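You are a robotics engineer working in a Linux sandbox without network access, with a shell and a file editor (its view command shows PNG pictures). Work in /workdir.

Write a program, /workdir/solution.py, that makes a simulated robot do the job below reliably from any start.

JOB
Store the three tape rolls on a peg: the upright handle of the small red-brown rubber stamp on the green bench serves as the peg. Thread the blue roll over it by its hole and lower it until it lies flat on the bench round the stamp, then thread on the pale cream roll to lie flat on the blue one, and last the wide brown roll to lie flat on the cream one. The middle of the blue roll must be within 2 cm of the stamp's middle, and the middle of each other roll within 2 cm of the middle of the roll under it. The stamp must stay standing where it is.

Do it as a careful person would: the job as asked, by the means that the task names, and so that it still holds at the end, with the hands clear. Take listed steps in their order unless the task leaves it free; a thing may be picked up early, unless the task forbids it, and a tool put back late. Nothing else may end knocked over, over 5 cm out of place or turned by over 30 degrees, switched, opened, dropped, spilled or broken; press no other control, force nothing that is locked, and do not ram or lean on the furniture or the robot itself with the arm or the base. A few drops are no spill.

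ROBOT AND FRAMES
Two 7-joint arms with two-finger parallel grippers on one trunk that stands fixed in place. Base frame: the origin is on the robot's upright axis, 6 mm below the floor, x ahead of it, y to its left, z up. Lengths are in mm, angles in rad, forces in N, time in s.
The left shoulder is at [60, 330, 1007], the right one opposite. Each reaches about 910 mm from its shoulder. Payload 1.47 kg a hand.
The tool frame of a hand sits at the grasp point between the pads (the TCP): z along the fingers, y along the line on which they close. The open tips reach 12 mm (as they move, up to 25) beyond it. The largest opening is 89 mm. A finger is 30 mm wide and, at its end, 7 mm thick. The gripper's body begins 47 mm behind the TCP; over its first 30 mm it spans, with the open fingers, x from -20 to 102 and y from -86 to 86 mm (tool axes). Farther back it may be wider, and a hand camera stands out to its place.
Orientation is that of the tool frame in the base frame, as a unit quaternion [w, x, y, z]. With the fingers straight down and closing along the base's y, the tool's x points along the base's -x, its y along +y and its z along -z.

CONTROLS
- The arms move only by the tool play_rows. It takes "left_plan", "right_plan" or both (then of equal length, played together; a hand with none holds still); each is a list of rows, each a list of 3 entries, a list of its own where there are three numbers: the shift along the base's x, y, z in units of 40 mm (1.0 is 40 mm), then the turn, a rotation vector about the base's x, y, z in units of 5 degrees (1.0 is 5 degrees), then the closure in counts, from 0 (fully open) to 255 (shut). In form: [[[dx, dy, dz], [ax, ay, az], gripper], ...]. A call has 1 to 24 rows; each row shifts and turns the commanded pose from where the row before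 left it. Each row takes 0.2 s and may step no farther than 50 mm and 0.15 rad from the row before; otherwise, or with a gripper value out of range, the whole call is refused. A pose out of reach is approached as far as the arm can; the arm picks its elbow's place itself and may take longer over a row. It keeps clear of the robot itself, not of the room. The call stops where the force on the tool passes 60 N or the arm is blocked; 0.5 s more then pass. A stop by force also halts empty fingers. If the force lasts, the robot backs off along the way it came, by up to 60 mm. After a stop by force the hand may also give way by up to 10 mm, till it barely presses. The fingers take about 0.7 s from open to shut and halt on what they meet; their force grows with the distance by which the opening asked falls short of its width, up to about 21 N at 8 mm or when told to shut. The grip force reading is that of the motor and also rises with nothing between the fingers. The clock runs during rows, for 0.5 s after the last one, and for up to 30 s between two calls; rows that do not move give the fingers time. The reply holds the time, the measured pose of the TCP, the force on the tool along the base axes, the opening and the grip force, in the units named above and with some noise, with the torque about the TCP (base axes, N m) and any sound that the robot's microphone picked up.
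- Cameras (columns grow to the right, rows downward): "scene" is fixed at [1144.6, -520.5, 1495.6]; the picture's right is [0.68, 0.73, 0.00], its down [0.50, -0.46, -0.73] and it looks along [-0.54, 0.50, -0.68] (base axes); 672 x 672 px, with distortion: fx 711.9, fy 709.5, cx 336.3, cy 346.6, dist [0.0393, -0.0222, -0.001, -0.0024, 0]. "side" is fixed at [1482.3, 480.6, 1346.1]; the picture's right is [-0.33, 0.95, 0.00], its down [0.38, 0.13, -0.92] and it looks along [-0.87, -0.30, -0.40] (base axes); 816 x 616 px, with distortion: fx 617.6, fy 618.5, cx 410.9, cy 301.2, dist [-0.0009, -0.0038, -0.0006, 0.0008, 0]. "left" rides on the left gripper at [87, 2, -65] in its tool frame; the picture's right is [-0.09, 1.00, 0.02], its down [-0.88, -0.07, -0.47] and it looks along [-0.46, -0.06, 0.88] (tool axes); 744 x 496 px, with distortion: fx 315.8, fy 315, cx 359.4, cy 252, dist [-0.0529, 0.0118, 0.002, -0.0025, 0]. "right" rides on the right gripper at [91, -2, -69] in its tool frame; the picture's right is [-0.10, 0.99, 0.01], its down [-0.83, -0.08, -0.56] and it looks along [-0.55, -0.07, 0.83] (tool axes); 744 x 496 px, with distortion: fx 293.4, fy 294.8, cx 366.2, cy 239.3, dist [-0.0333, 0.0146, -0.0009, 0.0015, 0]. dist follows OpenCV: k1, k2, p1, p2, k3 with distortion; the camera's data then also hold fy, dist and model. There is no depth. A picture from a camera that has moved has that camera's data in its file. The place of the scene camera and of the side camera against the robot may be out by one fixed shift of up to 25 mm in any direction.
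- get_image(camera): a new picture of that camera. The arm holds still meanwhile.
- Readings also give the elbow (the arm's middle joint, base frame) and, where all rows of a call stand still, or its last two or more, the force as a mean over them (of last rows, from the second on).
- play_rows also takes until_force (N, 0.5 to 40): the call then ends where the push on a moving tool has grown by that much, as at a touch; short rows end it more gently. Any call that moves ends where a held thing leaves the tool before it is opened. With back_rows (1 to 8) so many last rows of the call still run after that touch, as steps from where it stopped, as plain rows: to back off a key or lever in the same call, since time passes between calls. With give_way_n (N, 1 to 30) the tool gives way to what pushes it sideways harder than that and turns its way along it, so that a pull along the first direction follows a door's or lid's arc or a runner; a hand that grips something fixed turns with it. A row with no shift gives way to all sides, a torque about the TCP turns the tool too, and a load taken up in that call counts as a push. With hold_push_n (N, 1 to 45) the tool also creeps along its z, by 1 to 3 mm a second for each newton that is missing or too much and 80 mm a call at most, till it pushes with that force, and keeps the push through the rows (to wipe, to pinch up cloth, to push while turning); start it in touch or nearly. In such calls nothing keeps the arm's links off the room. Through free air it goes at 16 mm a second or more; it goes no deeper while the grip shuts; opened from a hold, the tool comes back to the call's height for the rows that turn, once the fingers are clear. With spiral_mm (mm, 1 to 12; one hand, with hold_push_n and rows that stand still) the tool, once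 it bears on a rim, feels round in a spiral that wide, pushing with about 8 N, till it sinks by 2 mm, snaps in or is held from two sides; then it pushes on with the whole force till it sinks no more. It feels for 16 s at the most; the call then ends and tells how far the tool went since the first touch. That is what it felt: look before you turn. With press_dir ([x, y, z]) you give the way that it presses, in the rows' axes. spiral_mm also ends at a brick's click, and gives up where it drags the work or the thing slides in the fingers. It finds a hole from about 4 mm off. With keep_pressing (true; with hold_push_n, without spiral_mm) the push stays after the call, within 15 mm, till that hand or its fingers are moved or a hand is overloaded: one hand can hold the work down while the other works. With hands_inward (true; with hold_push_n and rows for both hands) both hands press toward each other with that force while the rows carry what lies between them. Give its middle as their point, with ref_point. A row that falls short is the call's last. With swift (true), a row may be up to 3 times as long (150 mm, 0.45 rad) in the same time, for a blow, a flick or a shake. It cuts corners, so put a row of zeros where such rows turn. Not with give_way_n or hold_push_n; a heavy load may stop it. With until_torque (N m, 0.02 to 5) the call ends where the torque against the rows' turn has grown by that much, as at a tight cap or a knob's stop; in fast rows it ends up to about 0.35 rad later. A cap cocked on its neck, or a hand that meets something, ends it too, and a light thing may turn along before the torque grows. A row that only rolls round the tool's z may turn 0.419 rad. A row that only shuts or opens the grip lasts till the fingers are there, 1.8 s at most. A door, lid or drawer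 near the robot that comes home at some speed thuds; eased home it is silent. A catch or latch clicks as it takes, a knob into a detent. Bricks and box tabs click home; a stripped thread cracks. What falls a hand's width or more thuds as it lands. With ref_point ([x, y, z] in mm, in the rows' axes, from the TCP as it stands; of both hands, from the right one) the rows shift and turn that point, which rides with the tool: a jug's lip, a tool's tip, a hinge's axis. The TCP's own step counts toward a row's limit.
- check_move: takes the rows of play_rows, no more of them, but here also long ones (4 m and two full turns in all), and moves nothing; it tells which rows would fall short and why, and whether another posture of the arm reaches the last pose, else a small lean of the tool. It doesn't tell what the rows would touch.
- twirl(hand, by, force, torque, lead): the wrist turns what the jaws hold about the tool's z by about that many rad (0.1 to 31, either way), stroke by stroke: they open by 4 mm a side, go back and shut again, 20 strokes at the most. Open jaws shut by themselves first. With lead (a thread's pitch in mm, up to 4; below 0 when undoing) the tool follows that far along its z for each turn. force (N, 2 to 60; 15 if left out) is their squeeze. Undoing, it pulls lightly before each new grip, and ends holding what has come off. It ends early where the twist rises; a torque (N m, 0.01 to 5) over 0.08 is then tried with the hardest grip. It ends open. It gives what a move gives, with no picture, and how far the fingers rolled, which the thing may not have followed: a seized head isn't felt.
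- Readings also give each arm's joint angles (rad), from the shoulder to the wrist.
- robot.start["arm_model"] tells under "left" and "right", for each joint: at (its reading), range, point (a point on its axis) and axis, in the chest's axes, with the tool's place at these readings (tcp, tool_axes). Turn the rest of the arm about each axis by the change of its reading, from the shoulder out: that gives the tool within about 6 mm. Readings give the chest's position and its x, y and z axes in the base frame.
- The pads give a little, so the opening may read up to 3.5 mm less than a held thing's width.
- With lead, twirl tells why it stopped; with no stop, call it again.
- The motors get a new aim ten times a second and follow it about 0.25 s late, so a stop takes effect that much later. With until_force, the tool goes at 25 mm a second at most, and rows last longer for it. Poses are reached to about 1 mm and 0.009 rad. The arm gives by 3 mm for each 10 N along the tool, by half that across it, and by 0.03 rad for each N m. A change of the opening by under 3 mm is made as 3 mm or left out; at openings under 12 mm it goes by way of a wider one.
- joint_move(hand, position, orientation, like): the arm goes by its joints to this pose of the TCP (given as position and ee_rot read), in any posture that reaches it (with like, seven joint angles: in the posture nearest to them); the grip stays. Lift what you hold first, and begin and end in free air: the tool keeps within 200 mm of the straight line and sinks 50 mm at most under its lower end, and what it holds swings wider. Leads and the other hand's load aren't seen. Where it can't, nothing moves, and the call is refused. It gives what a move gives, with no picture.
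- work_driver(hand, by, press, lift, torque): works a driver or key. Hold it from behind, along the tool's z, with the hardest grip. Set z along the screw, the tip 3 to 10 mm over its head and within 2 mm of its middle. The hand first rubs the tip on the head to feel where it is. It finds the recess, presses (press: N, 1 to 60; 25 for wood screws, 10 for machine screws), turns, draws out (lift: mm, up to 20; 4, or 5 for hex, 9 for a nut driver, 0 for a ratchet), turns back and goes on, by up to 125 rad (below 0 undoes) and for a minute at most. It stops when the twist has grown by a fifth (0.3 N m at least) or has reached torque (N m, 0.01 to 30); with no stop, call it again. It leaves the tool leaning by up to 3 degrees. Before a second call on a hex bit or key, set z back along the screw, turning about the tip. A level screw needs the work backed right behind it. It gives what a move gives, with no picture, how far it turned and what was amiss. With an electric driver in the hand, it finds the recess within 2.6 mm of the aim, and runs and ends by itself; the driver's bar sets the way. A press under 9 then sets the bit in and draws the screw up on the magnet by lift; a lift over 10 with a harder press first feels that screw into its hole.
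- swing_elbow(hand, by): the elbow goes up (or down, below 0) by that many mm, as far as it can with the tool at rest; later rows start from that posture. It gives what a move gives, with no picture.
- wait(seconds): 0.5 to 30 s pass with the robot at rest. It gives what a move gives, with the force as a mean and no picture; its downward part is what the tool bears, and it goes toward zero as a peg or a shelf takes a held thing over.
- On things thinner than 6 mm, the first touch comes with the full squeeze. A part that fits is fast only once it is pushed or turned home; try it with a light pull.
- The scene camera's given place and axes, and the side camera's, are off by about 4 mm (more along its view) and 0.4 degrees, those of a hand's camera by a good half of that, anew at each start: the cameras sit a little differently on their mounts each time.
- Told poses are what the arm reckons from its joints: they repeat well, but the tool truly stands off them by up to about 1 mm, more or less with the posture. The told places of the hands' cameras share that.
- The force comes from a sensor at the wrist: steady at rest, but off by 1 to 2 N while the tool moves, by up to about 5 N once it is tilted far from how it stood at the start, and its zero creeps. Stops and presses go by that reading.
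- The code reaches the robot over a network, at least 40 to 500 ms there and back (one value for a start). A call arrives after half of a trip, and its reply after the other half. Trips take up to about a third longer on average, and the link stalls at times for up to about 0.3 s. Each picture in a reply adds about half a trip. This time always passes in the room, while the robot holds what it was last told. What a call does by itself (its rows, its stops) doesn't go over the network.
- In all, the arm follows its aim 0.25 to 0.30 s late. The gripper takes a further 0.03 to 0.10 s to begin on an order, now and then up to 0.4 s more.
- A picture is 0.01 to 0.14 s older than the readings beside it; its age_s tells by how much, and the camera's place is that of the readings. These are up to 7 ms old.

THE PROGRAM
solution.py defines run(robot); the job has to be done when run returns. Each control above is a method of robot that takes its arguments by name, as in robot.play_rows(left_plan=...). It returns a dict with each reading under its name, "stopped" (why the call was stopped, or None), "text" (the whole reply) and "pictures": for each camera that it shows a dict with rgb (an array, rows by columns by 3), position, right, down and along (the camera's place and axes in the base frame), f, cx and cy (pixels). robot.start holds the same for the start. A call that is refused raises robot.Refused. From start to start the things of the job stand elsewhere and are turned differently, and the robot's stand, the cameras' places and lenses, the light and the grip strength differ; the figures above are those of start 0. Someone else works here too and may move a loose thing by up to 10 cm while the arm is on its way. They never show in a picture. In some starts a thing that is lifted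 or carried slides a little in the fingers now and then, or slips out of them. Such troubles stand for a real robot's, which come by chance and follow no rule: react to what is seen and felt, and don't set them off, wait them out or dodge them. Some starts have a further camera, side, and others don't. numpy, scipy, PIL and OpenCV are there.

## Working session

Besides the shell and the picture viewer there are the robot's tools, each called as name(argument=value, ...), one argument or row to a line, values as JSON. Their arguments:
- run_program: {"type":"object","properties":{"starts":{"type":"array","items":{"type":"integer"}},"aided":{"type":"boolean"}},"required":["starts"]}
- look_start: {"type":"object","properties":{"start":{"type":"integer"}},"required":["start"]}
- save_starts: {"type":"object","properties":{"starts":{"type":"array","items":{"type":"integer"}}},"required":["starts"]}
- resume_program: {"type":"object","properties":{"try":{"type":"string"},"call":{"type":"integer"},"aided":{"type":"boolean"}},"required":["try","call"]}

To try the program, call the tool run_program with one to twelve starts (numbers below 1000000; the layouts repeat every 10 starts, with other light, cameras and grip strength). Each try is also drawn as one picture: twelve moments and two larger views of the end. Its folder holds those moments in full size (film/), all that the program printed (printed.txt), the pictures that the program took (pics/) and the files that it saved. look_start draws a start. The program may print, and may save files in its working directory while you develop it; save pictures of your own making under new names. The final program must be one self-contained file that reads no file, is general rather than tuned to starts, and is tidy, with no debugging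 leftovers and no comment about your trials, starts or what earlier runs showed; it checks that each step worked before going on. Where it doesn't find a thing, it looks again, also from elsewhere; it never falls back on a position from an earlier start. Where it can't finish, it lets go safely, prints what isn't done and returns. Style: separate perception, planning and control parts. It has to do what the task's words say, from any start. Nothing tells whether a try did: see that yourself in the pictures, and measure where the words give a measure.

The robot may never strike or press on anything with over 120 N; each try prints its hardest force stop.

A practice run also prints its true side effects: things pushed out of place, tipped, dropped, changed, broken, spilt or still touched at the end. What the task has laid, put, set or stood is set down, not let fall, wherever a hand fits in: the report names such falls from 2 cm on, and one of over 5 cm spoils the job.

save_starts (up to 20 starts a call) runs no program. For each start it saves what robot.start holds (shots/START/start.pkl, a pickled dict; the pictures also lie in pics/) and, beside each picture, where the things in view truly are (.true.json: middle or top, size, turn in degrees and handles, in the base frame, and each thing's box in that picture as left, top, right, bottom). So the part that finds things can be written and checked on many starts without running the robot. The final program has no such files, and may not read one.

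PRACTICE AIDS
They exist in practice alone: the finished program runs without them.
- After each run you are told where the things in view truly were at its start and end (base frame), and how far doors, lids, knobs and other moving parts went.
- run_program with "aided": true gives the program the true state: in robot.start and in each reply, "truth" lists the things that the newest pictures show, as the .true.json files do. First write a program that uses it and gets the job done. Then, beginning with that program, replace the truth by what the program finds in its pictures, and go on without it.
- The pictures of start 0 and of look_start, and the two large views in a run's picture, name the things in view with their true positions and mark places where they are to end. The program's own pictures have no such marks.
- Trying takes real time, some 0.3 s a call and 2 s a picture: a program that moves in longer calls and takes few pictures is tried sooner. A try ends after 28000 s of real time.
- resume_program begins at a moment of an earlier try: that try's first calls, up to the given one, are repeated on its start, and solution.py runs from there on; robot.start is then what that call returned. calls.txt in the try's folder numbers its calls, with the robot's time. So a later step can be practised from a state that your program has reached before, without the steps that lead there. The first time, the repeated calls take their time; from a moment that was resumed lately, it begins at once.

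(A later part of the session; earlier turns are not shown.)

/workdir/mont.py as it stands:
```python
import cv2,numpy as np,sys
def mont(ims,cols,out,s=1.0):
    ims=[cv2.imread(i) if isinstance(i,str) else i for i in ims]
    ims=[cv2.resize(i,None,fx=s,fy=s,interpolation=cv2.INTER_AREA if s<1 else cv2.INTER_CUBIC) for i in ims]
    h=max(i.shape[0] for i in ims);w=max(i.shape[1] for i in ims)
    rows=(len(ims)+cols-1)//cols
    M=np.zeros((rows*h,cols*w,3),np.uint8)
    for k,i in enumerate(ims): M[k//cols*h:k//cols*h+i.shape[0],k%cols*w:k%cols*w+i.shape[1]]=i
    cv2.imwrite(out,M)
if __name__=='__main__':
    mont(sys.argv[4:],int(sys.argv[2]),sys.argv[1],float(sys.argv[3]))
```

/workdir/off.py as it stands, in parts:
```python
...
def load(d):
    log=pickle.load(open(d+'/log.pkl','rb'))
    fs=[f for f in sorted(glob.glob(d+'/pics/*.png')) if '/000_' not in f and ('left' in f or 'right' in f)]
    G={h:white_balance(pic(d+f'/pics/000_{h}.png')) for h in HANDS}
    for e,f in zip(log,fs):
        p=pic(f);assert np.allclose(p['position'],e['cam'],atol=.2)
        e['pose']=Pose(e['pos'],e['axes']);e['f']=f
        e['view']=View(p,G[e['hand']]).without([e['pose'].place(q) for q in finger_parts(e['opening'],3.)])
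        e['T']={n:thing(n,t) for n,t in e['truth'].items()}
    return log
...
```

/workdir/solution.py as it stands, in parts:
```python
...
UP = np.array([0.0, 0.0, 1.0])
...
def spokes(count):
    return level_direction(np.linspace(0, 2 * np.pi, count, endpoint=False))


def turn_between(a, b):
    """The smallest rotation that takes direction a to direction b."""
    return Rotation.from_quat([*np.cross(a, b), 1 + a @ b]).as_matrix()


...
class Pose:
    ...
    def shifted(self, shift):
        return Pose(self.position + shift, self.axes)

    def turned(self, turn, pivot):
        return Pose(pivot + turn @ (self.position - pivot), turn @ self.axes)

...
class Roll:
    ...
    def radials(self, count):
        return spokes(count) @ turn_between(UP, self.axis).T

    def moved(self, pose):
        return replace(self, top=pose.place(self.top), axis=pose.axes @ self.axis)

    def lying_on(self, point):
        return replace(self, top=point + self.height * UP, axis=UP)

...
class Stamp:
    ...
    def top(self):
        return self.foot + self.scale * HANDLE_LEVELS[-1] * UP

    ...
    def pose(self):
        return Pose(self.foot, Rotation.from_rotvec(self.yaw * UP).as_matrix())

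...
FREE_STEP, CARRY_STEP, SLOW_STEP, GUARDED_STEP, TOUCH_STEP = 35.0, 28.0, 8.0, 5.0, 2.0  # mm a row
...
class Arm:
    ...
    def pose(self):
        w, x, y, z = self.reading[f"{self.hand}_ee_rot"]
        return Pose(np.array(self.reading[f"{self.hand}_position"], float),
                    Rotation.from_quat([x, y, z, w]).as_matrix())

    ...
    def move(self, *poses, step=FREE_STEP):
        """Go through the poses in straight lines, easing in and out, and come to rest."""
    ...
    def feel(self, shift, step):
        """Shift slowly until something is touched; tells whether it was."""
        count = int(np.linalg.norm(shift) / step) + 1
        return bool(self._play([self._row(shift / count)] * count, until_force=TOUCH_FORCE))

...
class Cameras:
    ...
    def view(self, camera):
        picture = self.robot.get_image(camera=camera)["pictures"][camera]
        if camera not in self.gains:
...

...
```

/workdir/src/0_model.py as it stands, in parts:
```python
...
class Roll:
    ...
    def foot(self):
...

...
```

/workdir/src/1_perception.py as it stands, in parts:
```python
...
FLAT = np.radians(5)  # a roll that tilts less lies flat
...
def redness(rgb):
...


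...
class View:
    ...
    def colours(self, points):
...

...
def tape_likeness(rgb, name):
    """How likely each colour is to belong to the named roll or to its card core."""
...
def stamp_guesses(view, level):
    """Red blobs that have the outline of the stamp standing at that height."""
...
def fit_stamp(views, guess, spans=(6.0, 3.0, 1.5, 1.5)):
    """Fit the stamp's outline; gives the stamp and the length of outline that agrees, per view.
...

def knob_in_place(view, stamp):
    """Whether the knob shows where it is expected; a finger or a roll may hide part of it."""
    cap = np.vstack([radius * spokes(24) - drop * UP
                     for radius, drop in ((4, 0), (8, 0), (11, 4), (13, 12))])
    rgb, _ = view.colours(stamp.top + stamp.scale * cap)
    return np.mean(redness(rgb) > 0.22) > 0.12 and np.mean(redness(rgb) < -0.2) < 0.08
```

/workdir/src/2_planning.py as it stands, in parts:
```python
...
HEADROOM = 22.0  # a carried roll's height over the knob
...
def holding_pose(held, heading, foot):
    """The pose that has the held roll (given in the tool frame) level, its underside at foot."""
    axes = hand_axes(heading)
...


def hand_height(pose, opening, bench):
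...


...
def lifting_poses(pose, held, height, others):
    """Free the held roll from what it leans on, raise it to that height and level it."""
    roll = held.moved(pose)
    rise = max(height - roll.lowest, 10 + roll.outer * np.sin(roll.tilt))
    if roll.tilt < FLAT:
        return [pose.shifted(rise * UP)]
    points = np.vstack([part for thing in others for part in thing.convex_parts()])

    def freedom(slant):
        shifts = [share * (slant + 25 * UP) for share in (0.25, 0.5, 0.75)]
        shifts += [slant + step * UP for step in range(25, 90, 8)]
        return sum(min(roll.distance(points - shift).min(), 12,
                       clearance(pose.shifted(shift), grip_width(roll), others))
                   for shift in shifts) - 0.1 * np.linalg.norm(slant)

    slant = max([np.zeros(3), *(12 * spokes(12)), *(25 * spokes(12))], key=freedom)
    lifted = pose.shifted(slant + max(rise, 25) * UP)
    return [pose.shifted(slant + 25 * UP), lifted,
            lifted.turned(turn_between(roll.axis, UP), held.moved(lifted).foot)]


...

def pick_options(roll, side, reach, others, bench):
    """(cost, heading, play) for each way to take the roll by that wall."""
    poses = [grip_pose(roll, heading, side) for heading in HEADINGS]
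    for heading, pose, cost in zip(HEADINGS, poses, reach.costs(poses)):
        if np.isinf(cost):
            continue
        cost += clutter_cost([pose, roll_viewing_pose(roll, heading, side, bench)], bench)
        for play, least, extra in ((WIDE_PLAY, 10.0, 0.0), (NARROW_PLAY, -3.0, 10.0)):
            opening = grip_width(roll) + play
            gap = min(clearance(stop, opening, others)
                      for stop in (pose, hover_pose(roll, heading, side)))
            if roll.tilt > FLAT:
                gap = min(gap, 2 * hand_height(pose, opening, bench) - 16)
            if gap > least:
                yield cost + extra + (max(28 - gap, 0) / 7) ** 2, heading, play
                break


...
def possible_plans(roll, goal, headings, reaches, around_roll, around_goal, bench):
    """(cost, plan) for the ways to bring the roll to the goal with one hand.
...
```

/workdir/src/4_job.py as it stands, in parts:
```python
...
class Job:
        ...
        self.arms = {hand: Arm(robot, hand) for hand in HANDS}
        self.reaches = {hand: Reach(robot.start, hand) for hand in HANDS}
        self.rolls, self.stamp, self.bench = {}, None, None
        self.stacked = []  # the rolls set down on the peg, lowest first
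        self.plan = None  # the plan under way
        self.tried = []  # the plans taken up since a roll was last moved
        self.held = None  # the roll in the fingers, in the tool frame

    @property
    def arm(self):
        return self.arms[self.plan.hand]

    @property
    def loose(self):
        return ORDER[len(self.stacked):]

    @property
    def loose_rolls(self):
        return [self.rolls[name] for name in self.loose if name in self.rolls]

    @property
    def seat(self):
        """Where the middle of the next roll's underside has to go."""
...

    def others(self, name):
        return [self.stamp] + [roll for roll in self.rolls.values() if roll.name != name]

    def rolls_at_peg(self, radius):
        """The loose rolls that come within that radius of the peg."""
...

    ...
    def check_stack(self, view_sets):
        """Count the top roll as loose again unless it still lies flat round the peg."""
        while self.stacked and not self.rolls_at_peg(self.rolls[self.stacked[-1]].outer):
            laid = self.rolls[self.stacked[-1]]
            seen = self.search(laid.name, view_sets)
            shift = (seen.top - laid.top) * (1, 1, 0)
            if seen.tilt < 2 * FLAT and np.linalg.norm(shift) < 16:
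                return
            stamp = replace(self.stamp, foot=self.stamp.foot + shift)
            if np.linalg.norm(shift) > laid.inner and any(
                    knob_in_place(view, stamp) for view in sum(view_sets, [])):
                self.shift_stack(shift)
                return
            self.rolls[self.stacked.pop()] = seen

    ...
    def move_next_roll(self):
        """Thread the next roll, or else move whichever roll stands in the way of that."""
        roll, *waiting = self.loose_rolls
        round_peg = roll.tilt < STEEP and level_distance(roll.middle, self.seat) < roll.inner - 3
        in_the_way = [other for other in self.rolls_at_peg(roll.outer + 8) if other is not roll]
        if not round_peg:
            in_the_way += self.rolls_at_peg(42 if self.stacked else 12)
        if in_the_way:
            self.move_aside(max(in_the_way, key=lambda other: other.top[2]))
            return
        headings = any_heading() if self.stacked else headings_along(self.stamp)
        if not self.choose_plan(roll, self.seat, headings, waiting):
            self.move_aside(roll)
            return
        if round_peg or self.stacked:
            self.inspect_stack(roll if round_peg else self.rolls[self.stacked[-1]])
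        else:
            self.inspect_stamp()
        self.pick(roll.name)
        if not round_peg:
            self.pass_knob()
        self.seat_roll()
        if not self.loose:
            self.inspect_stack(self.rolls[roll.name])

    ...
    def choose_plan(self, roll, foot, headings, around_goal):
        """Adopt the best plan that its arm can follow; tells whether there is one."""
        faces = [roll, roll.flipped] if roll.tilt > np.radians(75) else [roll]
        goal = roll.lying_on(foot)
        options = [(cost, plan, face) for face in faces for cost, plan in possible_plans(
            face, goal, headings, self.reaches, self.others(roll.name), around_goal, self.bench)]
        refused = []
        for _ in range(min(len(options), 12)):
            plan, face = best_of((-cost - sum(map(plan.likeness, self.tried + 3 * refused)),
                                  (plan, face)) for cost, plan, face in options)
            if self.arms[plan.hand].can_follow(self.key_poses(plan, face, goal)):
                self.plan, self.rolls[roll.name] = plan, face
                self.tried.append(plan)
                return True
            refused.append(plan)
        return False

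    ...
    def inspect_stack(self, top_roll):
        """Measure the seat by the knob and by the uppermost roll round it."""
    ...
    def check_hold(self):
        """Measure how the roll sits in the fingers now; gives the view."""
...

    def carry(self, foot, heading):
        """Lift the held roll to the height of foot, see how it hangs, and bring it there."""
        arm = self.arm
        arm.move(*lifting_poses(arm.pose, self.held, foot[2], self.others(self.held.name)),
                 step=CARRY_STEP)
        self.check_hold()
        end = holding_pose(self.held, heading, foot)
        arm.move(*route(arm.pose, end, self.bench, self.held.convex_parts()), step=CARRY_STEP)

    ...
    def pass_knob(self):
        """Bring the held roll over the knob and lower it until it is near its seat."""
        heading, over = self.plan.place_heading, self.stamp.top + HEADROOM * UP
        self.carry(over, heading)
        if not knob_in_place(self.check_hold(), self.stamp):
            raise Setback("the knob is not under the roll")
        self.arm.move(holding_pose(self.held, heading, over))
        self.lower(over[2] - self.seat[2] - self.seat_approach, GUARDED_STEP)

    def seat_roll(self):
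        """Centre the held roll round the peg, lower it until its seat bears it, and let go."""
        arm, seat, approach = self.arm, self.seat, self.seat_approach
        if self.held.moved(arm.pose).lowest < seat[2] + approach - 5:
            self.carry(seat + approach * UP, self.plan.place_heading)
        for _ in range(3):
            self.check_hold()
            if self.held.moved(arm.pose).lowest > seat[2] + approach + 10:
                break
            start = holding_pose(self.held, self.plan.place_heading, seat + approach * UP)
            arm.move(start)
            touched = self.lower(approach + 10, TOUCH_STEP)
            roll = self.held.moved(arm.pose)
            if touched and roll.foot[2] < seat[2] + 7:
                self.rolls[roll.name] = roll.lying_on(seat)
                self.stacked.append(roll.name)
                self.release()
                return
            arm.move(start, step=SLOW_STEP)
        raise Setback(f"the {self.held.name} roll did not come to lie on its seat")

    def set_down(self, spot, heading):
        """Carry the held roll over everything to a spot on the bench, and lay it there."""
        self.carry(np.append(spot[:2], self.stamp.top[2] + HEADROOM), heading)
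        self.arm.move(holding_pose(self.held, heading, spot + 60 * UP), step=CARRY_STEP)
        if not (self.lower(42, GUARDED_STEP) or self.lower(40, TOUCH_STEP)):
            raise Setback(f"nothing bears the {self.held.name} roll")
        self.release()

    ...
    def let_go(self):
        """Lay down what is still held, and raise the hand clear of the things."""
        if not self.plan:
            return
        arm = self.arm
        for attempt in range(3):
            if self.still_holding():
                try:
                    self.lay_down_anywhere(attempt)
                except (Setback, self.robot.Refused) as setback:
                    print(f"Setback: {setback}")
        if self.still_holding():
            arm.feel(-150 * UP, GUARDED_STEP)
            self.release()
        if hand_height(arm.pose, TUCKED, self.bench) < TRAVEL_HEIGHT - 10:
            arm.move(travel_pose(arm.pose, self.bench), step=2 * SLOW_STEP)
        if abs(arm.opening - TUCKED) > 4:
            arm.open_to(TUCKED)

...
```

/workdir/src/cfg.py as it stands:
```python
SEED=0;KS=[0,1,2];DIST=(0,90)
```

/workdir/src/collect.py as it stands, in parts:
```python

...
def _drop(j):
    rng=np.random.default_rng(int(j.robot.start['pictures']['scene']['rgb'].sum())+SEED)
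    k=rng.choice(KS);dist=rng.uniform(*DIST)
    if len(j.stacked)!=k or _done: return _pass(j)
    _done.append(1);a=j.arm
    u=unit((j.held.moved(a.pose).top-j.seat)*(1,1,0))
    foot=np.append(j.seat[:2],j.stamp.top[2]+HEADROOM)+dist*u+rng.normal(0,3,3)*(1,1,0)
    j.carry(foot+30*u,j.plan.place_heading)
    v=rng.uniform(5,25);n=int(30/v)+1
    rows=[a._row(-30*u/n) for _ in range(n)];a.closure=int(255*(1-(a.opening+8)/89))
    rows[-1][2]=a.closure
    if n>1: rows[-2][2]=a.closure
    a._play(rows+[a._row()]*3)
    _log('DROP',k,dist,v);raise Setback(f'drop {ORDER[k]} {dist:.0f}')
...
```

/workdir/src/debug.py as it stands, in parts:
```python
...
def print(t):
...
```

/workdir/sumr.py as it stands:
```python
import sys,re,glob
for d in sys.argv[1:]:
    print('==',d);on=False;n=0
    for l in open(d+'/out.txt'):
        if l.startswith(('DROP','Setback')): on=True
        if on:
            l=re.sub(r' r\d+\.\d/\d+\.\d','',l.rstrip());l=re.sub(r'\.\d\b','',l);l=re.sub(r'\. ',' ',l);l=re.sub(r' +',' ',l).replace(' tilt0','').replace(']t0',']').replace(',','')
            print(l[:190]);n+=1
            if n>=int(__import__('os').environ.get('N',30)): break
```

```bash
cd /workdir && N=38 python3 sumr.py runs/013_start9 | tail -n 17; N=9 python3 sumr.py runs/013_start0 runs/013_start13 ; N=14 python3 sumr.py runs/013_start2;  N=26 python3 sumr.py runs/013_start14
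```

```text
choose_plan True left 1 -80 267 28 [ 676 -120 763]
inspect_stamp stamp[ 676 -117 768] yaw86 s1.01 [ 676 -117 768]
inspect_roll blue[709 25 794 ]
pick 194 [663 22 803] 19 [-0 -0 0]
check_hold blue[709 26 894] 19
check_hold blue[ 676 -116 894] 19
lower 203 False [-0 -0 31]
check_hold blue[ 676 -117 826 ] 19
lower 209 True [ 0 -0 0]
survey 27 ['blue'] stamp[ 676 -117 768] yaw86 s1.01 blue[ 676 -117 794 ] cream[ 725 -319 792] brown[704 282 816]
 TRUE blue[675 -120 780] cream[729 -320 779] brown[704 280 791] stamp[675 -119 806]y86
choose_plan True right -1 50 70 28 [ 676 -117 794 ]
inspect_stack stamp[ 672 -121 771] yaw86 s1.01 [ 672 -121 796]
inspect_roll cream[ 727 -321 795]
pick 253 [ 690 -297 803 ] 15 [0 0 2]
check_hold cream[ 725 -320 897] tilt2 15
check_hold cream[ 672 -121 896 ] 15
== runs/013_start0
DROP 2 26.914859036127282 11.41861927694001
Setback: drop brown 27
survey 19 ['blue' 'cream'] stamp[670 -36 769] yaw91 s1.01 blue[670 -36 794] cream[670 -36 818] brown[608 62 820] tilt90@107
 TRUE blue[674 -38 778] cream[674 -37 803] brown[613 41 818]t90 stamp[673 -38 805]y90
choose_plan True right 1 60 70 28 [670 -36 818]
inspect_stack stamp[675 -33 764] yaw91 s1.01 [675 -33 814 ]
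inspect_roll brown[608 64 816] tilt89@110
pick 205 [626 79 852] 19 [ 1 -2 -0 ]
check_hold brown[634 34 962] tilt3@56 19
== runs/013_start13
DROP 1 22.453832227825195 22.715143829817944
Setback: drop cream 22
survey 12 ['blue'] stamp[680 -51 754] yaw86 s1.02 blue[680 -51 779] cream[ 625 -179 778] brown[620 313 802]
 TRUE blue[680 -54 773] cream[624 -180 773]t180 brown[616 314 785] stamp[680 -54 800]y87
choose_plan True right -1 70 80 28 [680 -51 779]
inspect_stack stamp[680 -51 754] yaw86 s1.02 [680 -51 779]
inspect_roll cream[ 624 -177 779]
pick 158 [ 582 -168 796] 15 [-0 0 -6]
check_hold cream[ 625 -176 880] tilt1 15
== runs/013_start2
DROP 2 27.987143148219232 6.252193643875213
Setback: drop brown 28
survey 17 ['blue'] stamp[754 -96 762] yaw89 s1.01 blue[754 -96 788 ] cream[ 766 -110 811] brown[748 67 810]
 TRUE blue[754 -98 773] cream[756 -97 797] brown[720 206 886] stamp[754 -98 799]y89
choose_plan True right 1 30 40 7 [754 -96 788 ]
inspect_stack stamp[754 -96 765] yaw89 s1.01 [754 -96 790]
inspect_roll cream[ 766 -108 814]
pick 193 [ 782 -147 819] 16 [ 0 -0 5]
check_hold cream[ 766 -105 829] 16
check_hold cream[753 -96 828] 16
lower 199 True [0 0 2 ]
survey 20 ['blue' 'cream'] stamp[754 -96 765] yaw89 s1.01 blue[754 -96 790] cream[754 -96 814] brown[743 64 813]
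 TRUE blue[754 -98 773] cream[756 -97 797] brown[720 206 886] stamp[754 -98 799]y89
choose_plan True left 1 -80 -80 28 [754 -96 814]
== runs/013_start14
DROP 1 41.02245022463831 22.564205299509393
Setback: drop cream 41
survey 13 ['blue'] stamp[775 -31 757] yaw87 s1.03 blue[775 -31 782] cream[ 755 -103 797] tilt21@-105 brown[812 261 805]
 TRUE blue[779 -32 771] cream[761 -100 787]t20 brown[818 266 782] stamp[779 -30 797]y87
choose_plan True right 1 50 50 28 [ 680 -155 757]
inspect_roll cream[ 756 -104 798] tilt20@-103
pick 152 [ 784 -136 799] 15 [-0 -0 0]
check_hold cream[ 749 -106 900] tilt1 15
lower 163 False [ -94 -122 -6 ]
lower 166 True [ -94 -123 -20 ]
survey 17 ['blue'] stamp[775 -31 757] yaw87 s1.03 blue[775 -31 782] cream[ 680 -153 781] brown[813 264 805]
 TRUE blue[779 -32 771] cream[685 -155 770] brown[818 266 782] stamp[779 -30 797]y87
choose_plan True left 1 -90 -80 28 [775 -31 782]
inspect_stack stamp[780 -32 751] yaw87 s1.03 [780 -32 776]
inspect_roll cream[ 685 -156 778]
pick 203 [ 643 -150 790] 16 [ 0 0 -3]
check_hold cream[ 687 -159 878] tilt3@-51 16
check_hold cream[781 -32 877] 16
lower 212 False [-0 0 14]
check_hold cream[779 -31 815] 16
lower 216 True [ 0 -0 4]
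survey 21 ['blue' 'cream'] stamp[780 -32 751] yaw87 s1.03 blue[780 -32 776] cream[780 -32 800] brown[814 264 799]
 TRUE blue[779 -32 771] cream[779 -31 795] brown[818 266 782] stamp[779 -30 797]y87
choose_plan True left 1 -60 -80 28 [780 -32 800]
inspect_stack stamp[780 -32 752 ] yaw87 s1.03 [780 -32 801 ]
inspect_roll brown[819 264 801]
```

View /workdir/runs/013_start9/film.png

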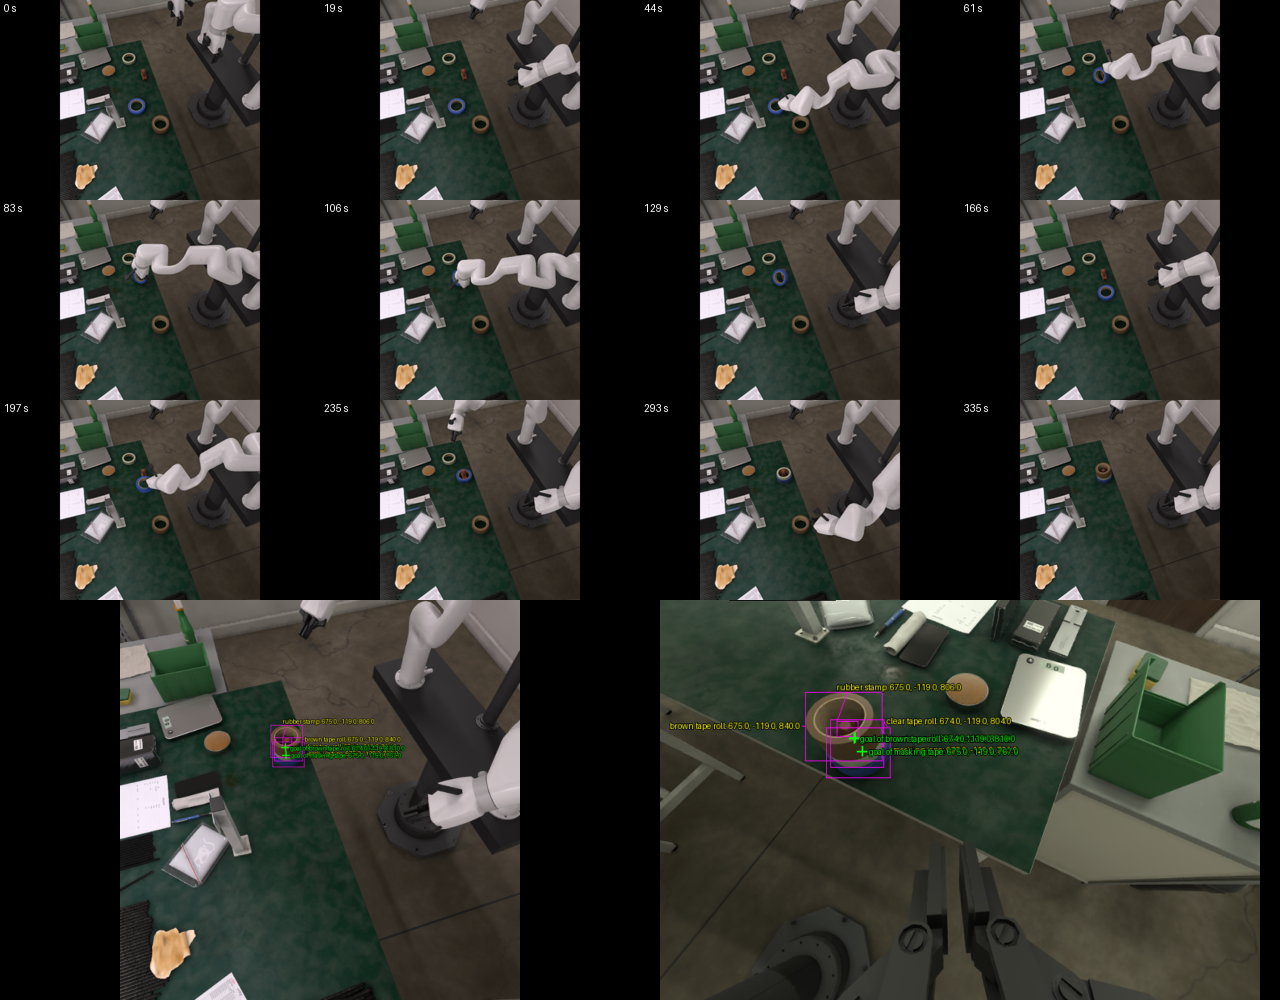

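```bash
cd /workdir && cat > slips.sh <<'E'
for d in "$@"; do echo == $d; grep -E "^(pick|check_hold|Setback|choose_plan|   TRUE|lower)" $d/out.txt | awk '/TRUE/{t=$0; if(show){gsub(/\.0|,/,"",t);print substr(t,1,140)}; show=0; next} /^pick/{p=$0;h=""} /^choose/{c=$3" "$4" "$5" "$6} /^lower/{h=h" L"} /^check_hold/{h=h" | "substr($2,1,2)" "$(NF-1)" "$NF} /^Setback/{print c, h, substr($0,9,40); show=1}' ; done
E
sh slips.sh runs/013_start{7,8,14}; tail -n 12 runs/013_start7/out.txt | cut -c1-150; grep -n -B8 "knob is not under" runs/013_start14/out.txt | cut -c1-200
cat > t9.py <<'E'
from off import *
import mont
ims=[]
L=load('runs/013_start14')
idx=[i for i,e in enumerate(L) if e['tag']=='check_hold'];print(idx)
ims+=[L[idx[-6]]['f'],L[idx[-5]]['f']]
L=load('runs/013_start5')
idx=[i for i,e in enumerate(L) if e['tag']=='inspect_stamp']
for i in idx[:10:2]:
    vs=[L[i]['view'],L[i+1]['view']];T=L[i]['T']['stamp']
    print(i,[len(stamp_guesses(v,T.foot[2])) for v in vs],fit_stamp(vs,T)[1],fit_stamp(vs,T)[0].foot-T.foot)
ims+=[L[idx[2]]['f'],L[idx[3]]['f']]
mont.mont(ims,2,'v/a.png',0.9)
E
python3 t9.py
```

```text
== runs/013_start7
right -1 90 83  | bl tilt1.0 20.8  drop blue 68
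   TRUE blue[707 -21 766]t0 cream[610 -327 765]t0 brown[743 179 777]t0 stamp[744 -121 792]t0y83
right -1 70 83   stopped in row 6 (right hand): the held
   TRUE blue[682 -22 766]t0 cream[610 -327 765]t0 brown[743 179 777]t0 stamp[744 -121 792]t0y83
right -1 90 83   stopped in row 5 (right hand): the held
   TRUE blue[676 -23 766]t0 cream[610 -327 765]t0 brown[743 179 777]t0 stamp[744 -121 792]t0y83
left 1 -70 -80  | br tilt0.8 20.8  stopped in row 4 (left hand): the held 
   TRUE blue[744 -121 766]t0 cream[744 -120 790]t0 brown[743 150 777]t0 stamp[744 -121 792]t0y83
left 1 -70 -80   stopped in row 5 (left hand): the held 
   TRUE blue[744 -121 766]t0 cream[744 -120 790]t0 brown[729 145 777]t0 stamp[744 -121 792]t0y83
left 1 -70 -80  | br tilt0.8 20.8  stopped in row 9 (left hand): the held 
   TRUE blue[744 -122 766]t0 cream[744 -127 790]t0 brown[740 -3 777]t0 stamp[744 -121 792]t0y83
== runs/013_start8
left 1 -90 268   stopped in row 5 (left hand): the held 
   TRUE blue[598 74 780]t0 cream[638 -312 780]t0 brown[700 260 792]t0 stamp[634 -95 807]t0y87
left 1 -70 -90   stopped in row 5 (left hand): the held 
   TRUE blue[633 -96 780]t0 cream[634 -95 805]t0 brown[699 260 792]t0 stamp[634 -95 807]t0y87
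left 1 -70 -90   stopped in row 5 (left hand): the held 
   TRUE blue[633 -96 780]t0 cream[634 -95 805]t0 brown[695 257 792]t0 stamp[634 -95 807]t0y87
== runs/013_start14
right -1 20 70  | cr tilt2.2 16.0  drop cream 41
   TRUE blue[779 -32 771]t0 cream[761 -100 787]t20 brown[818 266 782]t0 stamp[779 -30 797]t0y87
left 1 -60 -80  | br tilt2.3 22.5 | br tilt0.8 22.5  the knob is not under the roll
   TRUE blue[779 -32 771]t0 cream[779 -31 795]t0 brown[770 266 782]t0 stamp[779 -30 797]t0y87
inspect_stack stamp[ 743.3 -119.7  752.8] yaw82.7 s1.01 [ 743.3 -119.7  801.9]
inspect_roll brown[738.7  -1.8 800.7] r37.8/52.0 tilt0.0
pick 413.3 [697.4  -3.8 806.5] 20.0 [0.  0.  0.6]
check_hold brown[736.8  -0.1 900.8] r37.8/52.0 tilt0.7 20.0
check_hold brown[ 743.  -120.9  901.7] r37.8/52.0 tilt0.7 20.0
lower 421.9 False [ 0.9  1.1 13.5]
check_hold brown[ 745.4 -119.7  859.7] r37.8/52.0 tilt1.0 17.6
lower 426.3 True [-0.1 -0.6  1.2]
inspect_stack stamp[ 743.8 -120.7  752.9] yaw82.7 s1.01 [ 743.8 -120.7  850.4]
survey 38 ['blue', 'cream', 'brown'] stamp[ 743.8 -120.7  752.9] yaw82.7 s1.01 blue[ 743.8 -120.7  777.9] r37.6/56.1 tilt0.0 cream[ 743.8 -120.7  802.
   TRUE blue[744.0, -122.0, 766.0]t0 cream[744.0, -127.0, 790.0]t0 brown[744.0, -123.0, 826.0]t0 stamp[744.0, -121.0, 792.0]t0y83.0
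Done: the blue, cream and brown rolls lie stacked round the stamp.
40-survey 21 ['blue', 'cream'] stamp[780.5 -32.4 751.5] yaw87.4 s1.03 blue[780.5 -32.4 776.5] r37.0/56.0 tilt0.0 cream[780.5 -32.4 800.5] r37.0/49.9 tilt0.0 brown[814.1 264.7 799.5] r37.5/51.7 tilt0.0
41-   TRUE blue[779.0, -32.0, 771.0]t0 cream[779.0, -31.0, 795.0]t0 brown[818.0, 266.0, 782.0]t0 stamp[779.0, -30.0, 797.0]t0y87.0
42-choose_plan True left 1 -60 -80 28.0 [780.5 -32.4 800.5]
43-inspect_stack stamp[780.5 -32.4 752. ] yaw87.4 s1.03 [780.5 -32.4 801. ]
44-inspect_roll brown[819.6 264.7 801.9] r37.1/51.7 tilt0.0
45-pick 252.8 [781.4 248.6 809.2] 22.5 [-0.  -0.  -3.4]
46-check_hold brown[821.8 264.6 904.3] r37.1/51.7 tilt2.3 22.5
47-check_hold brown[780.1 -33.2 902. ] r37.1/51.7 tilt0.8 22.5
48:Setback: the knob is not under the roll
[9, 10, 11, 21, 28, 37, 38, 39, 48, 49, 50, 59, 60, 61]
4 [1, 1] 147.38968735387888 [ 2.75 -1.56 -1.3 ]
14 [1, 1] 81.69898335104497 [ 2.49 -1.84 -1.66]
20 [1, 1] 79.5624592277719 [ 2.46 -1.73 -1.08]
26 [0, 1] 52.17006811902231 [ 2.14 -1.74 -3.14]
32 [1, 1] 79.40791037902939 [ 2.41 -1.49 -0.64]
```

View /workdir/v/a.png

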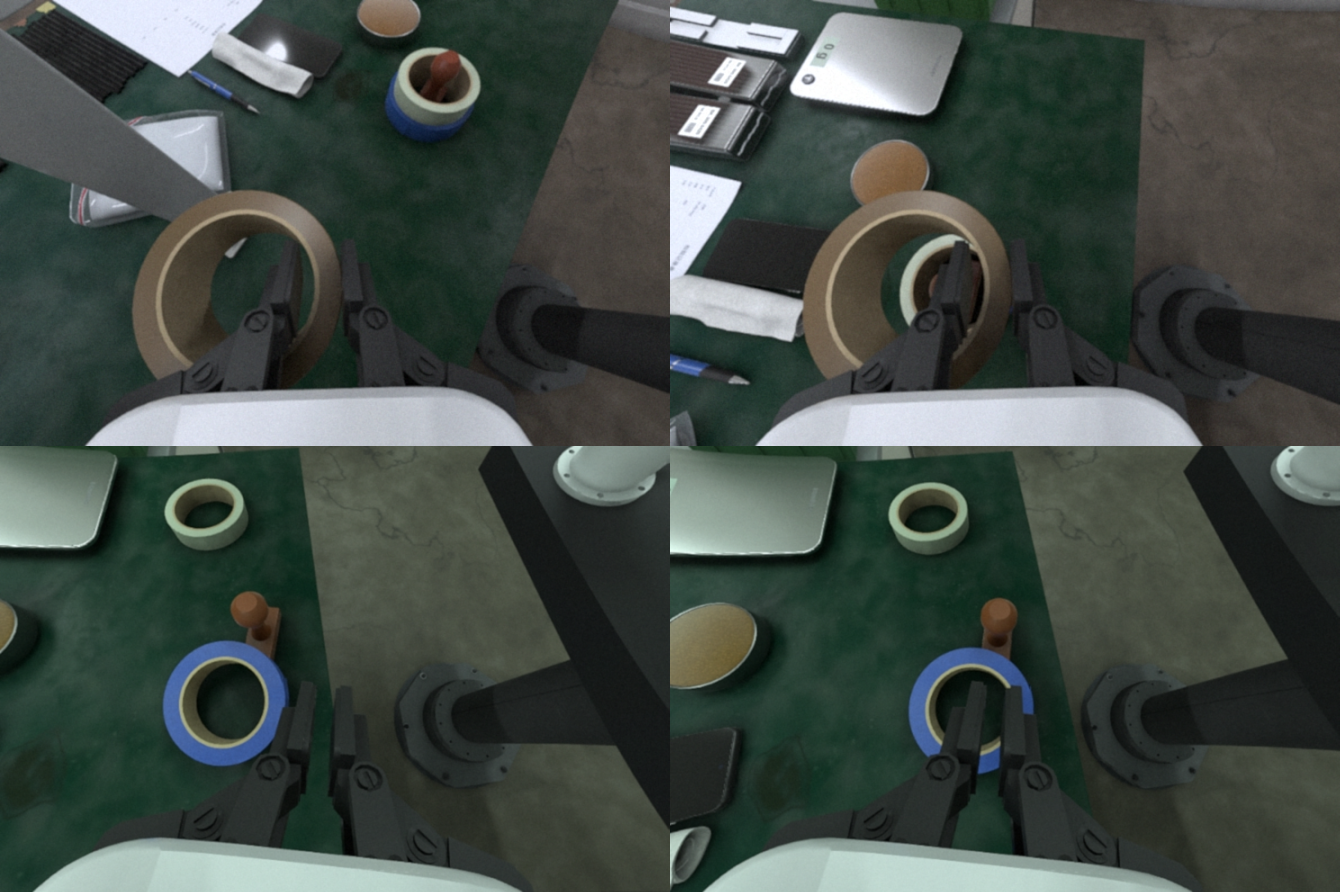

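```bash
cd /workdir && cat > t9.py <<'E'
from off import *
import mont
for d in sorted(glob.glob('runs/01*')):
    L=pickle.load(open(d+'/log.pkl','rb'))
    for i in range(1,len(L)):
        for n,t in L[i]['truth'].items():
            p=L[i-1]['truth'].get(n)
            if p and L[i]['tag'] not in('check_hold','survey') and np.linalg.norm(np.subtract(t['centre'],p['centre']))>4: print(d,i,L[i-1]['tag'],L[i]['tag'],n,p['centre'],t['centre'],L[i]['pos'],L[i]['opening'])
L=load('runs/011_start15');mont.mont([L[90]['f'],L[91]['f']],2,'v/a.png',0.8)
E
python3 t9.py
```

```text
runs/010_start1 34 check_hold inspect_stack brown [708.0, 37.0, 853.0] [708.0, 37.0, 841.0] [618.1 132.9 919. ] 8.4
runs/010_start11 34 check_hold inspect_stack brown [707.0, 37.0, 854.0] [707.0, 37.0, 841.0] [619.1 131.4 917.9] 8.8
runs/010_start12 59 check_hold inspect_stack brown [755.0, -95.0, 848.0] [753.0, -94.0, 833.0] [666.5  -0.8 908.9] 8.4
runs/010_start3 46 check_hold inspect_stack brown [680.0, -50.0, 848.0] [681.0, -50.0, 834.0] [731.4  70.2 918.2] 7.6
runs/011_start15 91 inspect_roll inspect_roll blue [744.0, 72.0, 769.0] [719.0, 14.0, 769.0] [698.8  76.5 839.5] 52.0
runs/011_start17 48 check_hold inspect_stack brown [745.0, -120.0, 840.0] [745.0, -120.0, 826.0] [ 641.2 -196.5  906. ] 8.8
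runs/011_start18 35 check_hold inspect_stack brown [634.0, -95.0, 855.0] [633.0, -96.0, 841.0] [564.5  18.1 920.8] 8.8
runs/011_start19 35 check_hold inspect_stack brown [676.0, -119.0, 855.0] [675.0, -120.0, 840.0] [606.1 -11.7 919.9] 8.4
runs/011_start21 51 check_hold inspect_stack brown [708.0, 34.0, 854.0] [706.0, 34.0, 841.0] [619.2 128.3 921.9] 7.6
runs/011_start22 50 check_hold inspect_stack brown [755.0, -98.0, 847.0] [755.0, -98.0, 833.0] [666.4  -2.1 914.6] 8.8
runs/011_start23 35 check_hold inspect_stack brown [680.0, -54.0, 848.0] [681.0, -53.0, 834.0] [727.6  66.5 912.7] 7.2
runs/011_start25 35 check_hold inspect_stack brown [604.0, -104.0, 844.0] [603.0, -103.0, 830.0] [670.6   3.2 912.3] 6.8
runs/012_start13 35 check_hold inspect_stack brown [680.0, -54.0, 848.0] [682.0, -55.0, 834.0] [728.6  67.3 913.3] 8.3
runs/012_start15 35 check_hold inspect_stack brown [604.0, -104.0, 843.0] [604.0, -104.0, 830.0] [672.3   7.  906.4] 7.5
runs/012_start16 35 check_hold inspect_stack brown [749.0, -183.0, 851.0] [748.0, -183.0, 834.0] [ 645.4 -103.9  913.6] 8.8
runs/012_start20 58 check_hold inspect_stack brown [672.0, -39.0, 852.0] [674.0, -39.0, 839.0] [723.7  79.8 919.4] 8.5
runs/012_start24 52 check_hold inspect_stack brown [779.0, -31.0, 844.0] [779.0, -31.0, 831.0] [691.3  65.9 911.9] 8.8
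runs/012_start26 35 check_hold inspect_stack brown [749.0, -184.0, 849.0] [749.0, -184.0, 834.0] [ 645.9 -106.   910.9] 8.4
runs/012_start27 35 check_hold inspect_stack brown [744.0, -121.0, 840.0] [744.0, -120.0, 826.0] [655.1 -27.9 907.4] 7.7
runs/012_start28 51 check_hold inspect_stack brown [634.0, -96.0, 854.0] [634.0, -95.0, 841.0] [564.1  16.2 918.5] 8.4
runs/012_start29 35 check_hold inspect_stack brown [676.0, -119.0, 854.0] [675.0, -119.0, 840.0] [604.4  -9.2 924.8] 6.9
runs/012_start30 51 check_hold inspect_stack brown [672.0, -38.0, 853.0] [673.0, -37.0, 839.0] [724.1  85.  913.1] 7.2
runs/012_start31 34 check_hold inspect_stack brown [708.0, 34.0, 854.0] [708.0, 35.0, 841.0] [620.3 130.9 921. ] 7.6
runs/012_start32 51 check_hold inspect_stack brown [757.0, -98.0, 846.0] [756.0, -99.0, 833.0] [666.1  -3.4 912. ] 8.8
runs/013_start0 44 check_hold inspect_stack brown [673.0, -37.0, 853.0] [673.0, -37.0, 839.0] [ 704.2 -158.4  914.4] 6.9
runs/013_start10 51 check_hold inspect_stack brown [672.0, -38.0, 852.0] [674.0, -38.0, 839.0] [722.2  81.4 922.1] 7.5
runs/013_start11 44 check_hold inspect_stack brown [708.0, 35.0, 856.0] [707.0, 34.0, 841.0] [619.5 130.  919.5] 8.8
runs/013_start13 44 check_hold inspect_stack brown [680.0, -55.0, 847.0] [680.0, -55.0, 834.0] [728.7  67.5 910.6] 7.9
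runs/013_start14 62 check_hold inspect_stack brown [779.0, -31.0, 843.0] [778.0, -31.0, 831.0] [692.   61.3 901.9] 8.8
runs/013_start2 54 check_hold inspect_stack brown [755.0, -97.0, 848.0] [754.0, -97.0, 833.0] [667.2  -2.4 911.6] 8.1
runs/013_start4 63 check_hold inspect_stack brown [781.0, -31.0, 843.0] [780.0, -32.0, 831.0] [690.9  61.7 906.5] 8.9
runs/013_start5 95 inspect_roll inspect_roll blue [625.0, -45.0, 780.0] [698.0, -67.0, 769.0] [671.6 -46.9 849.6] 51.2
runs/013_start5 142 check_hold inspect_stack brown [591.0, -115.0, 842.0] [593.0, -116.0, 830.0] [664.9  -8.8 904.3] 7.3
runs/013_start6 51 check_hold inspect_stack brown [751.0, -184.0, 848.0] [750.0, -184.0, 834.0] [ 645.2 -105.8  911.4] 7.3
runs/013_start7 86 check_hold inspect_stack brown [746.0, -122.0, 836.0] [744.0, -123.0, 826.0] [655.  -25.8 902.7] 8.4
runs/013_start8 59 check_hold inspect_stack brown [633.0, -95.0, 857.0] [633.0, -95.0, 841.0] [563.1  12.8 920.9] 7.5
runs/013_start9 57 check_hold inspect_stack brown [676.0, -119.0, 854.0] [675.0, -119.0, 840.0] [607.2  -9.3 918.3] 7.9
```

View /workdir/v/a.png

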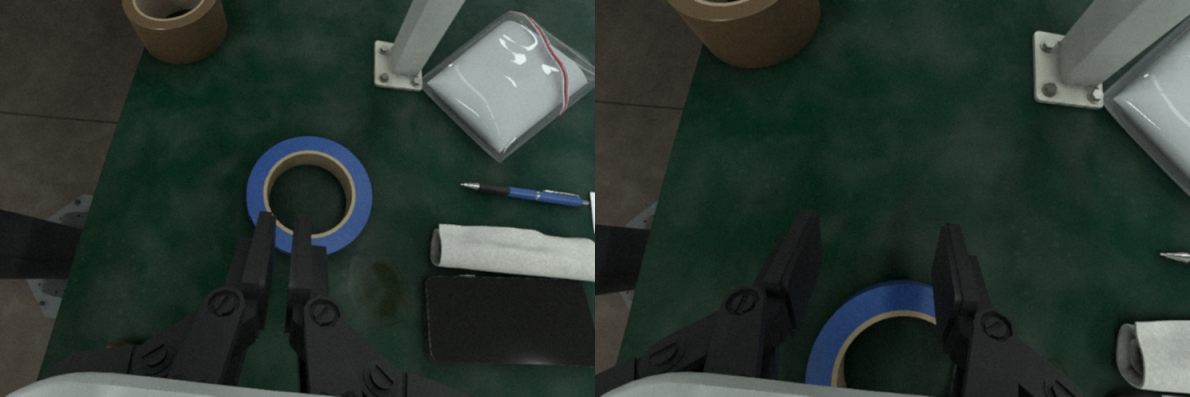

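```bash
cd /workdir && python3 - <<'E'
def sub(p,pairs):
    s=open(p).read()
    for a,b in pairs:
        assert s.count(a)==1,(p,a,s.count(a))
        s=s.replace(a,b)
    open(p,'w').write(s)
p='src/1_perception.py';s=open(p).read()
a=s.index('def knob_in_place')
s=s[:a]+'''def peg_in_place(view, stamp, top_roll=None):
    """Whether the knob or the roll round it shows where expected, and no bench instead."""
    cap = np.vstack([radius * spokes(24) - drop * UP
                     for radius, drop in ((4, 0), (8, 0), (11, 4), (13, 12))])
    knob, _ = view.colours(stamp.top + stamp.scale * cap)
    shown = np.mean(redness(knob) > 0.22)
    if top_roll:
        radius = (top_roll.inner + top_roll.outer) / 2
        face, usable = view.colours(top_roll.top + radius * top_roll.radials(60))
        shown += np.mean(usable & (tape_likeness(face, top_roll.name) == 1))
    return shown > 0.1 and np.mean(redness(knob) < -0.2) < 0.08


'''
open(p,'w').write(s)
sub('src/2_planning.py',[('''    """Free the held roll from what it leans on, raise it to that height and level it."""
    roll = held.moved(pose)
    rise = max(height - roll.lowest, 10 + roll.outer * np.sin(roll.tilt))
    if roll.tilt < FLAT:
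''','''    """Free the held roll from what it leans on, and raise it so that it can be levelled."""
    roll = held.moved(pose)
    rise = max(height + 30 * np.sin(roll.tilt) - roll.lowest, 0)
    if roll.tilt < FLAT or rise < 25:
'''),('''    lifted = pose.shifted(slant + max(rise, 25) * UP)
    return [pose.shifted(slant + 25 * UP), lifted,
            lifted.turned(turn_between(roll.axis, UP), held.moved(lifted).foot)]
''','''    return [pose.shifted(slant + step * UP) for step in (25, rise)]
''')])
sub('src/4_job.py',[
('''                    knob_in_place(view, stamp) for view in sum(view_sets, [])):''','''                    peg_in_place(view, stamp) for view in sum(view_sets, [])):'''),
('''    def others(self, name):''','''    @property
    def top_roll(self):
        return self.rolls[self.stacked[-1]] if self.stacked else None

    def others(self, name):'''),
('''        while self.stacked and not self.rolls_at_peg(self.rolls[self.stacked[-1]].outer):
            laid = self.rolls[self.stacked[-1]]
''','''        while self.stacked and not self.rolls_at_peg(self.top_roll.outer):
            laid = self.top_roll
'''),
('''        if not round_peg:
            in_the_way += self.rolls_at_peg(42 if self.stacked else 12)
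''','''        if not round_peg:
            in_the_way += [roll] if roll.tilt > FLAT else self.rolls_at_peg(42)
'''),
("self.inspect_stack(roll if round_peg else self.rolls[self.stacked[-1]])","self.inspect_stack(roll if round_peg else self.top_roll)"),
("            self.inspect_stack(self.rolls[roll.name])","            self.inspect_stack(self.top_roll)"),
('''        faces = [roll, roll.flipped] if roll.tilt > np.radians(75) else [roll]
        goal = roll.lying_on(foot)
        options = [(cost, plan, face) for face in faces for cost, plan in possible_plans(
            face, goal, headings, self.reaches, self.others(roll.name), around_goal, self.bench)]
''','''        goal, around_roll = roll.lying_on(foot), self.others(roll.name)
        options = [(cost + face_cost, plan, face)
                   for face_cost, face in upper_faces(roll, self.stamp)
                   for cost, plan in possible_plans(face, goal, headings, self.reaches,
                                                    around_roll, around_goal, self.bench)]
'''),
('''    def carry(self, foot, heading):
        """Lift the held roll to the height of foot, see how it hangs, and bring it there."""
        arm = self.arm
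        arm.move(*lifting_poses(arm.pose, self.held, foot[2], self.others(self.held.name)),
                 step=CARRY_STEP)
        self.check_hold()
        end = holding_pose(self.held, heading, foot)
''','''    def lift(self, height):
        poses = lifting_poses(self.arm.pose, self.held, height, self.others(self.held.name))
        self.arm.move(*poses, step=CARRY_STEP)

    def carry(self, foot, heading):
        arm, end = self.arm, holding_pose(self.held, heading, foot)
'''),
('''        self.carry(over, heading)
        if not knob_in_place(self.check_hold(), self.stamp):
''','''        self.lift(over[2])
        self.check_hold()
        self.carry(over, heading)
        if not peg_in_place(self.check_hold(), self.stamp, self.top_roll):
'''),
('''            self.carry(seat + approach * UP, self.plan.place_heading)
''','''            self.lift(seat[2] + approach)
'''),
('''            if self.held.moved(arm.pose).lowest > seat[2] + approach + 10:
''','''            if self.held.moved(arm.pose).lowest > seat[2] + approach + 13:
'''),
('''        self.carry(np.append(spot[:2], self.stamp.top[2] + HEADROOM), heading)
''','''        over = np.append(spot[:2], self.stamp.top[2] + HEADROOM)
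        self.lift(over[2])
        self.carry(over, heading)
        with suppress(Setback):
            self.check_hold()
'''),
('''            arm.feel(-150 * UP, GUARDED_STEP)
''','''            arm.feel(-hand_height(arm.pose, arm.opening, self.bench) * UP, GUARDED_STEP)
'''),
])
sub('src/2_planning.py',[('''def pick_options(''','''def upper_faces(roll, stamp):
    """(cost, roll) for each face that may go on top. A roll on edge has tipped off the peg."""
    if roll.tilt < np.radians(75):
        return [(0, roll)]
    return [(20 * (face.axis @ (roll.middle - stamp.knob) < 0), face)
            for face in (roll, roll.flipped)]


def pick_options(''')])
E
cp /dev/null sub.py; cat > sub.py <<'E'
def sub(p,pairs):
    s=open(p).read()
    for a,b in pairs:
        assert s.count(a)==1,(p,a,s.count(a))
        s=s.replace(a,b)
    open(p,'w').write(s)
E
sed -i 's/    j.carry(foot+30\*u,j.plan.place_heading)/    j.lift(foot[2]);j.check_hold();j.carry(foot+30*u,j.plan.place_heading)/' src/collect.py
echo "SEED=0;KS=[0,1,2];DIST=(0,70)" > src/cfg.py; sh build.sh src/debug.py src/cfg.py src/collect.py; python3 -m pyflakes solution.py 2>&1 | head
```

```text
python3.13: No module named pyflakes
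```

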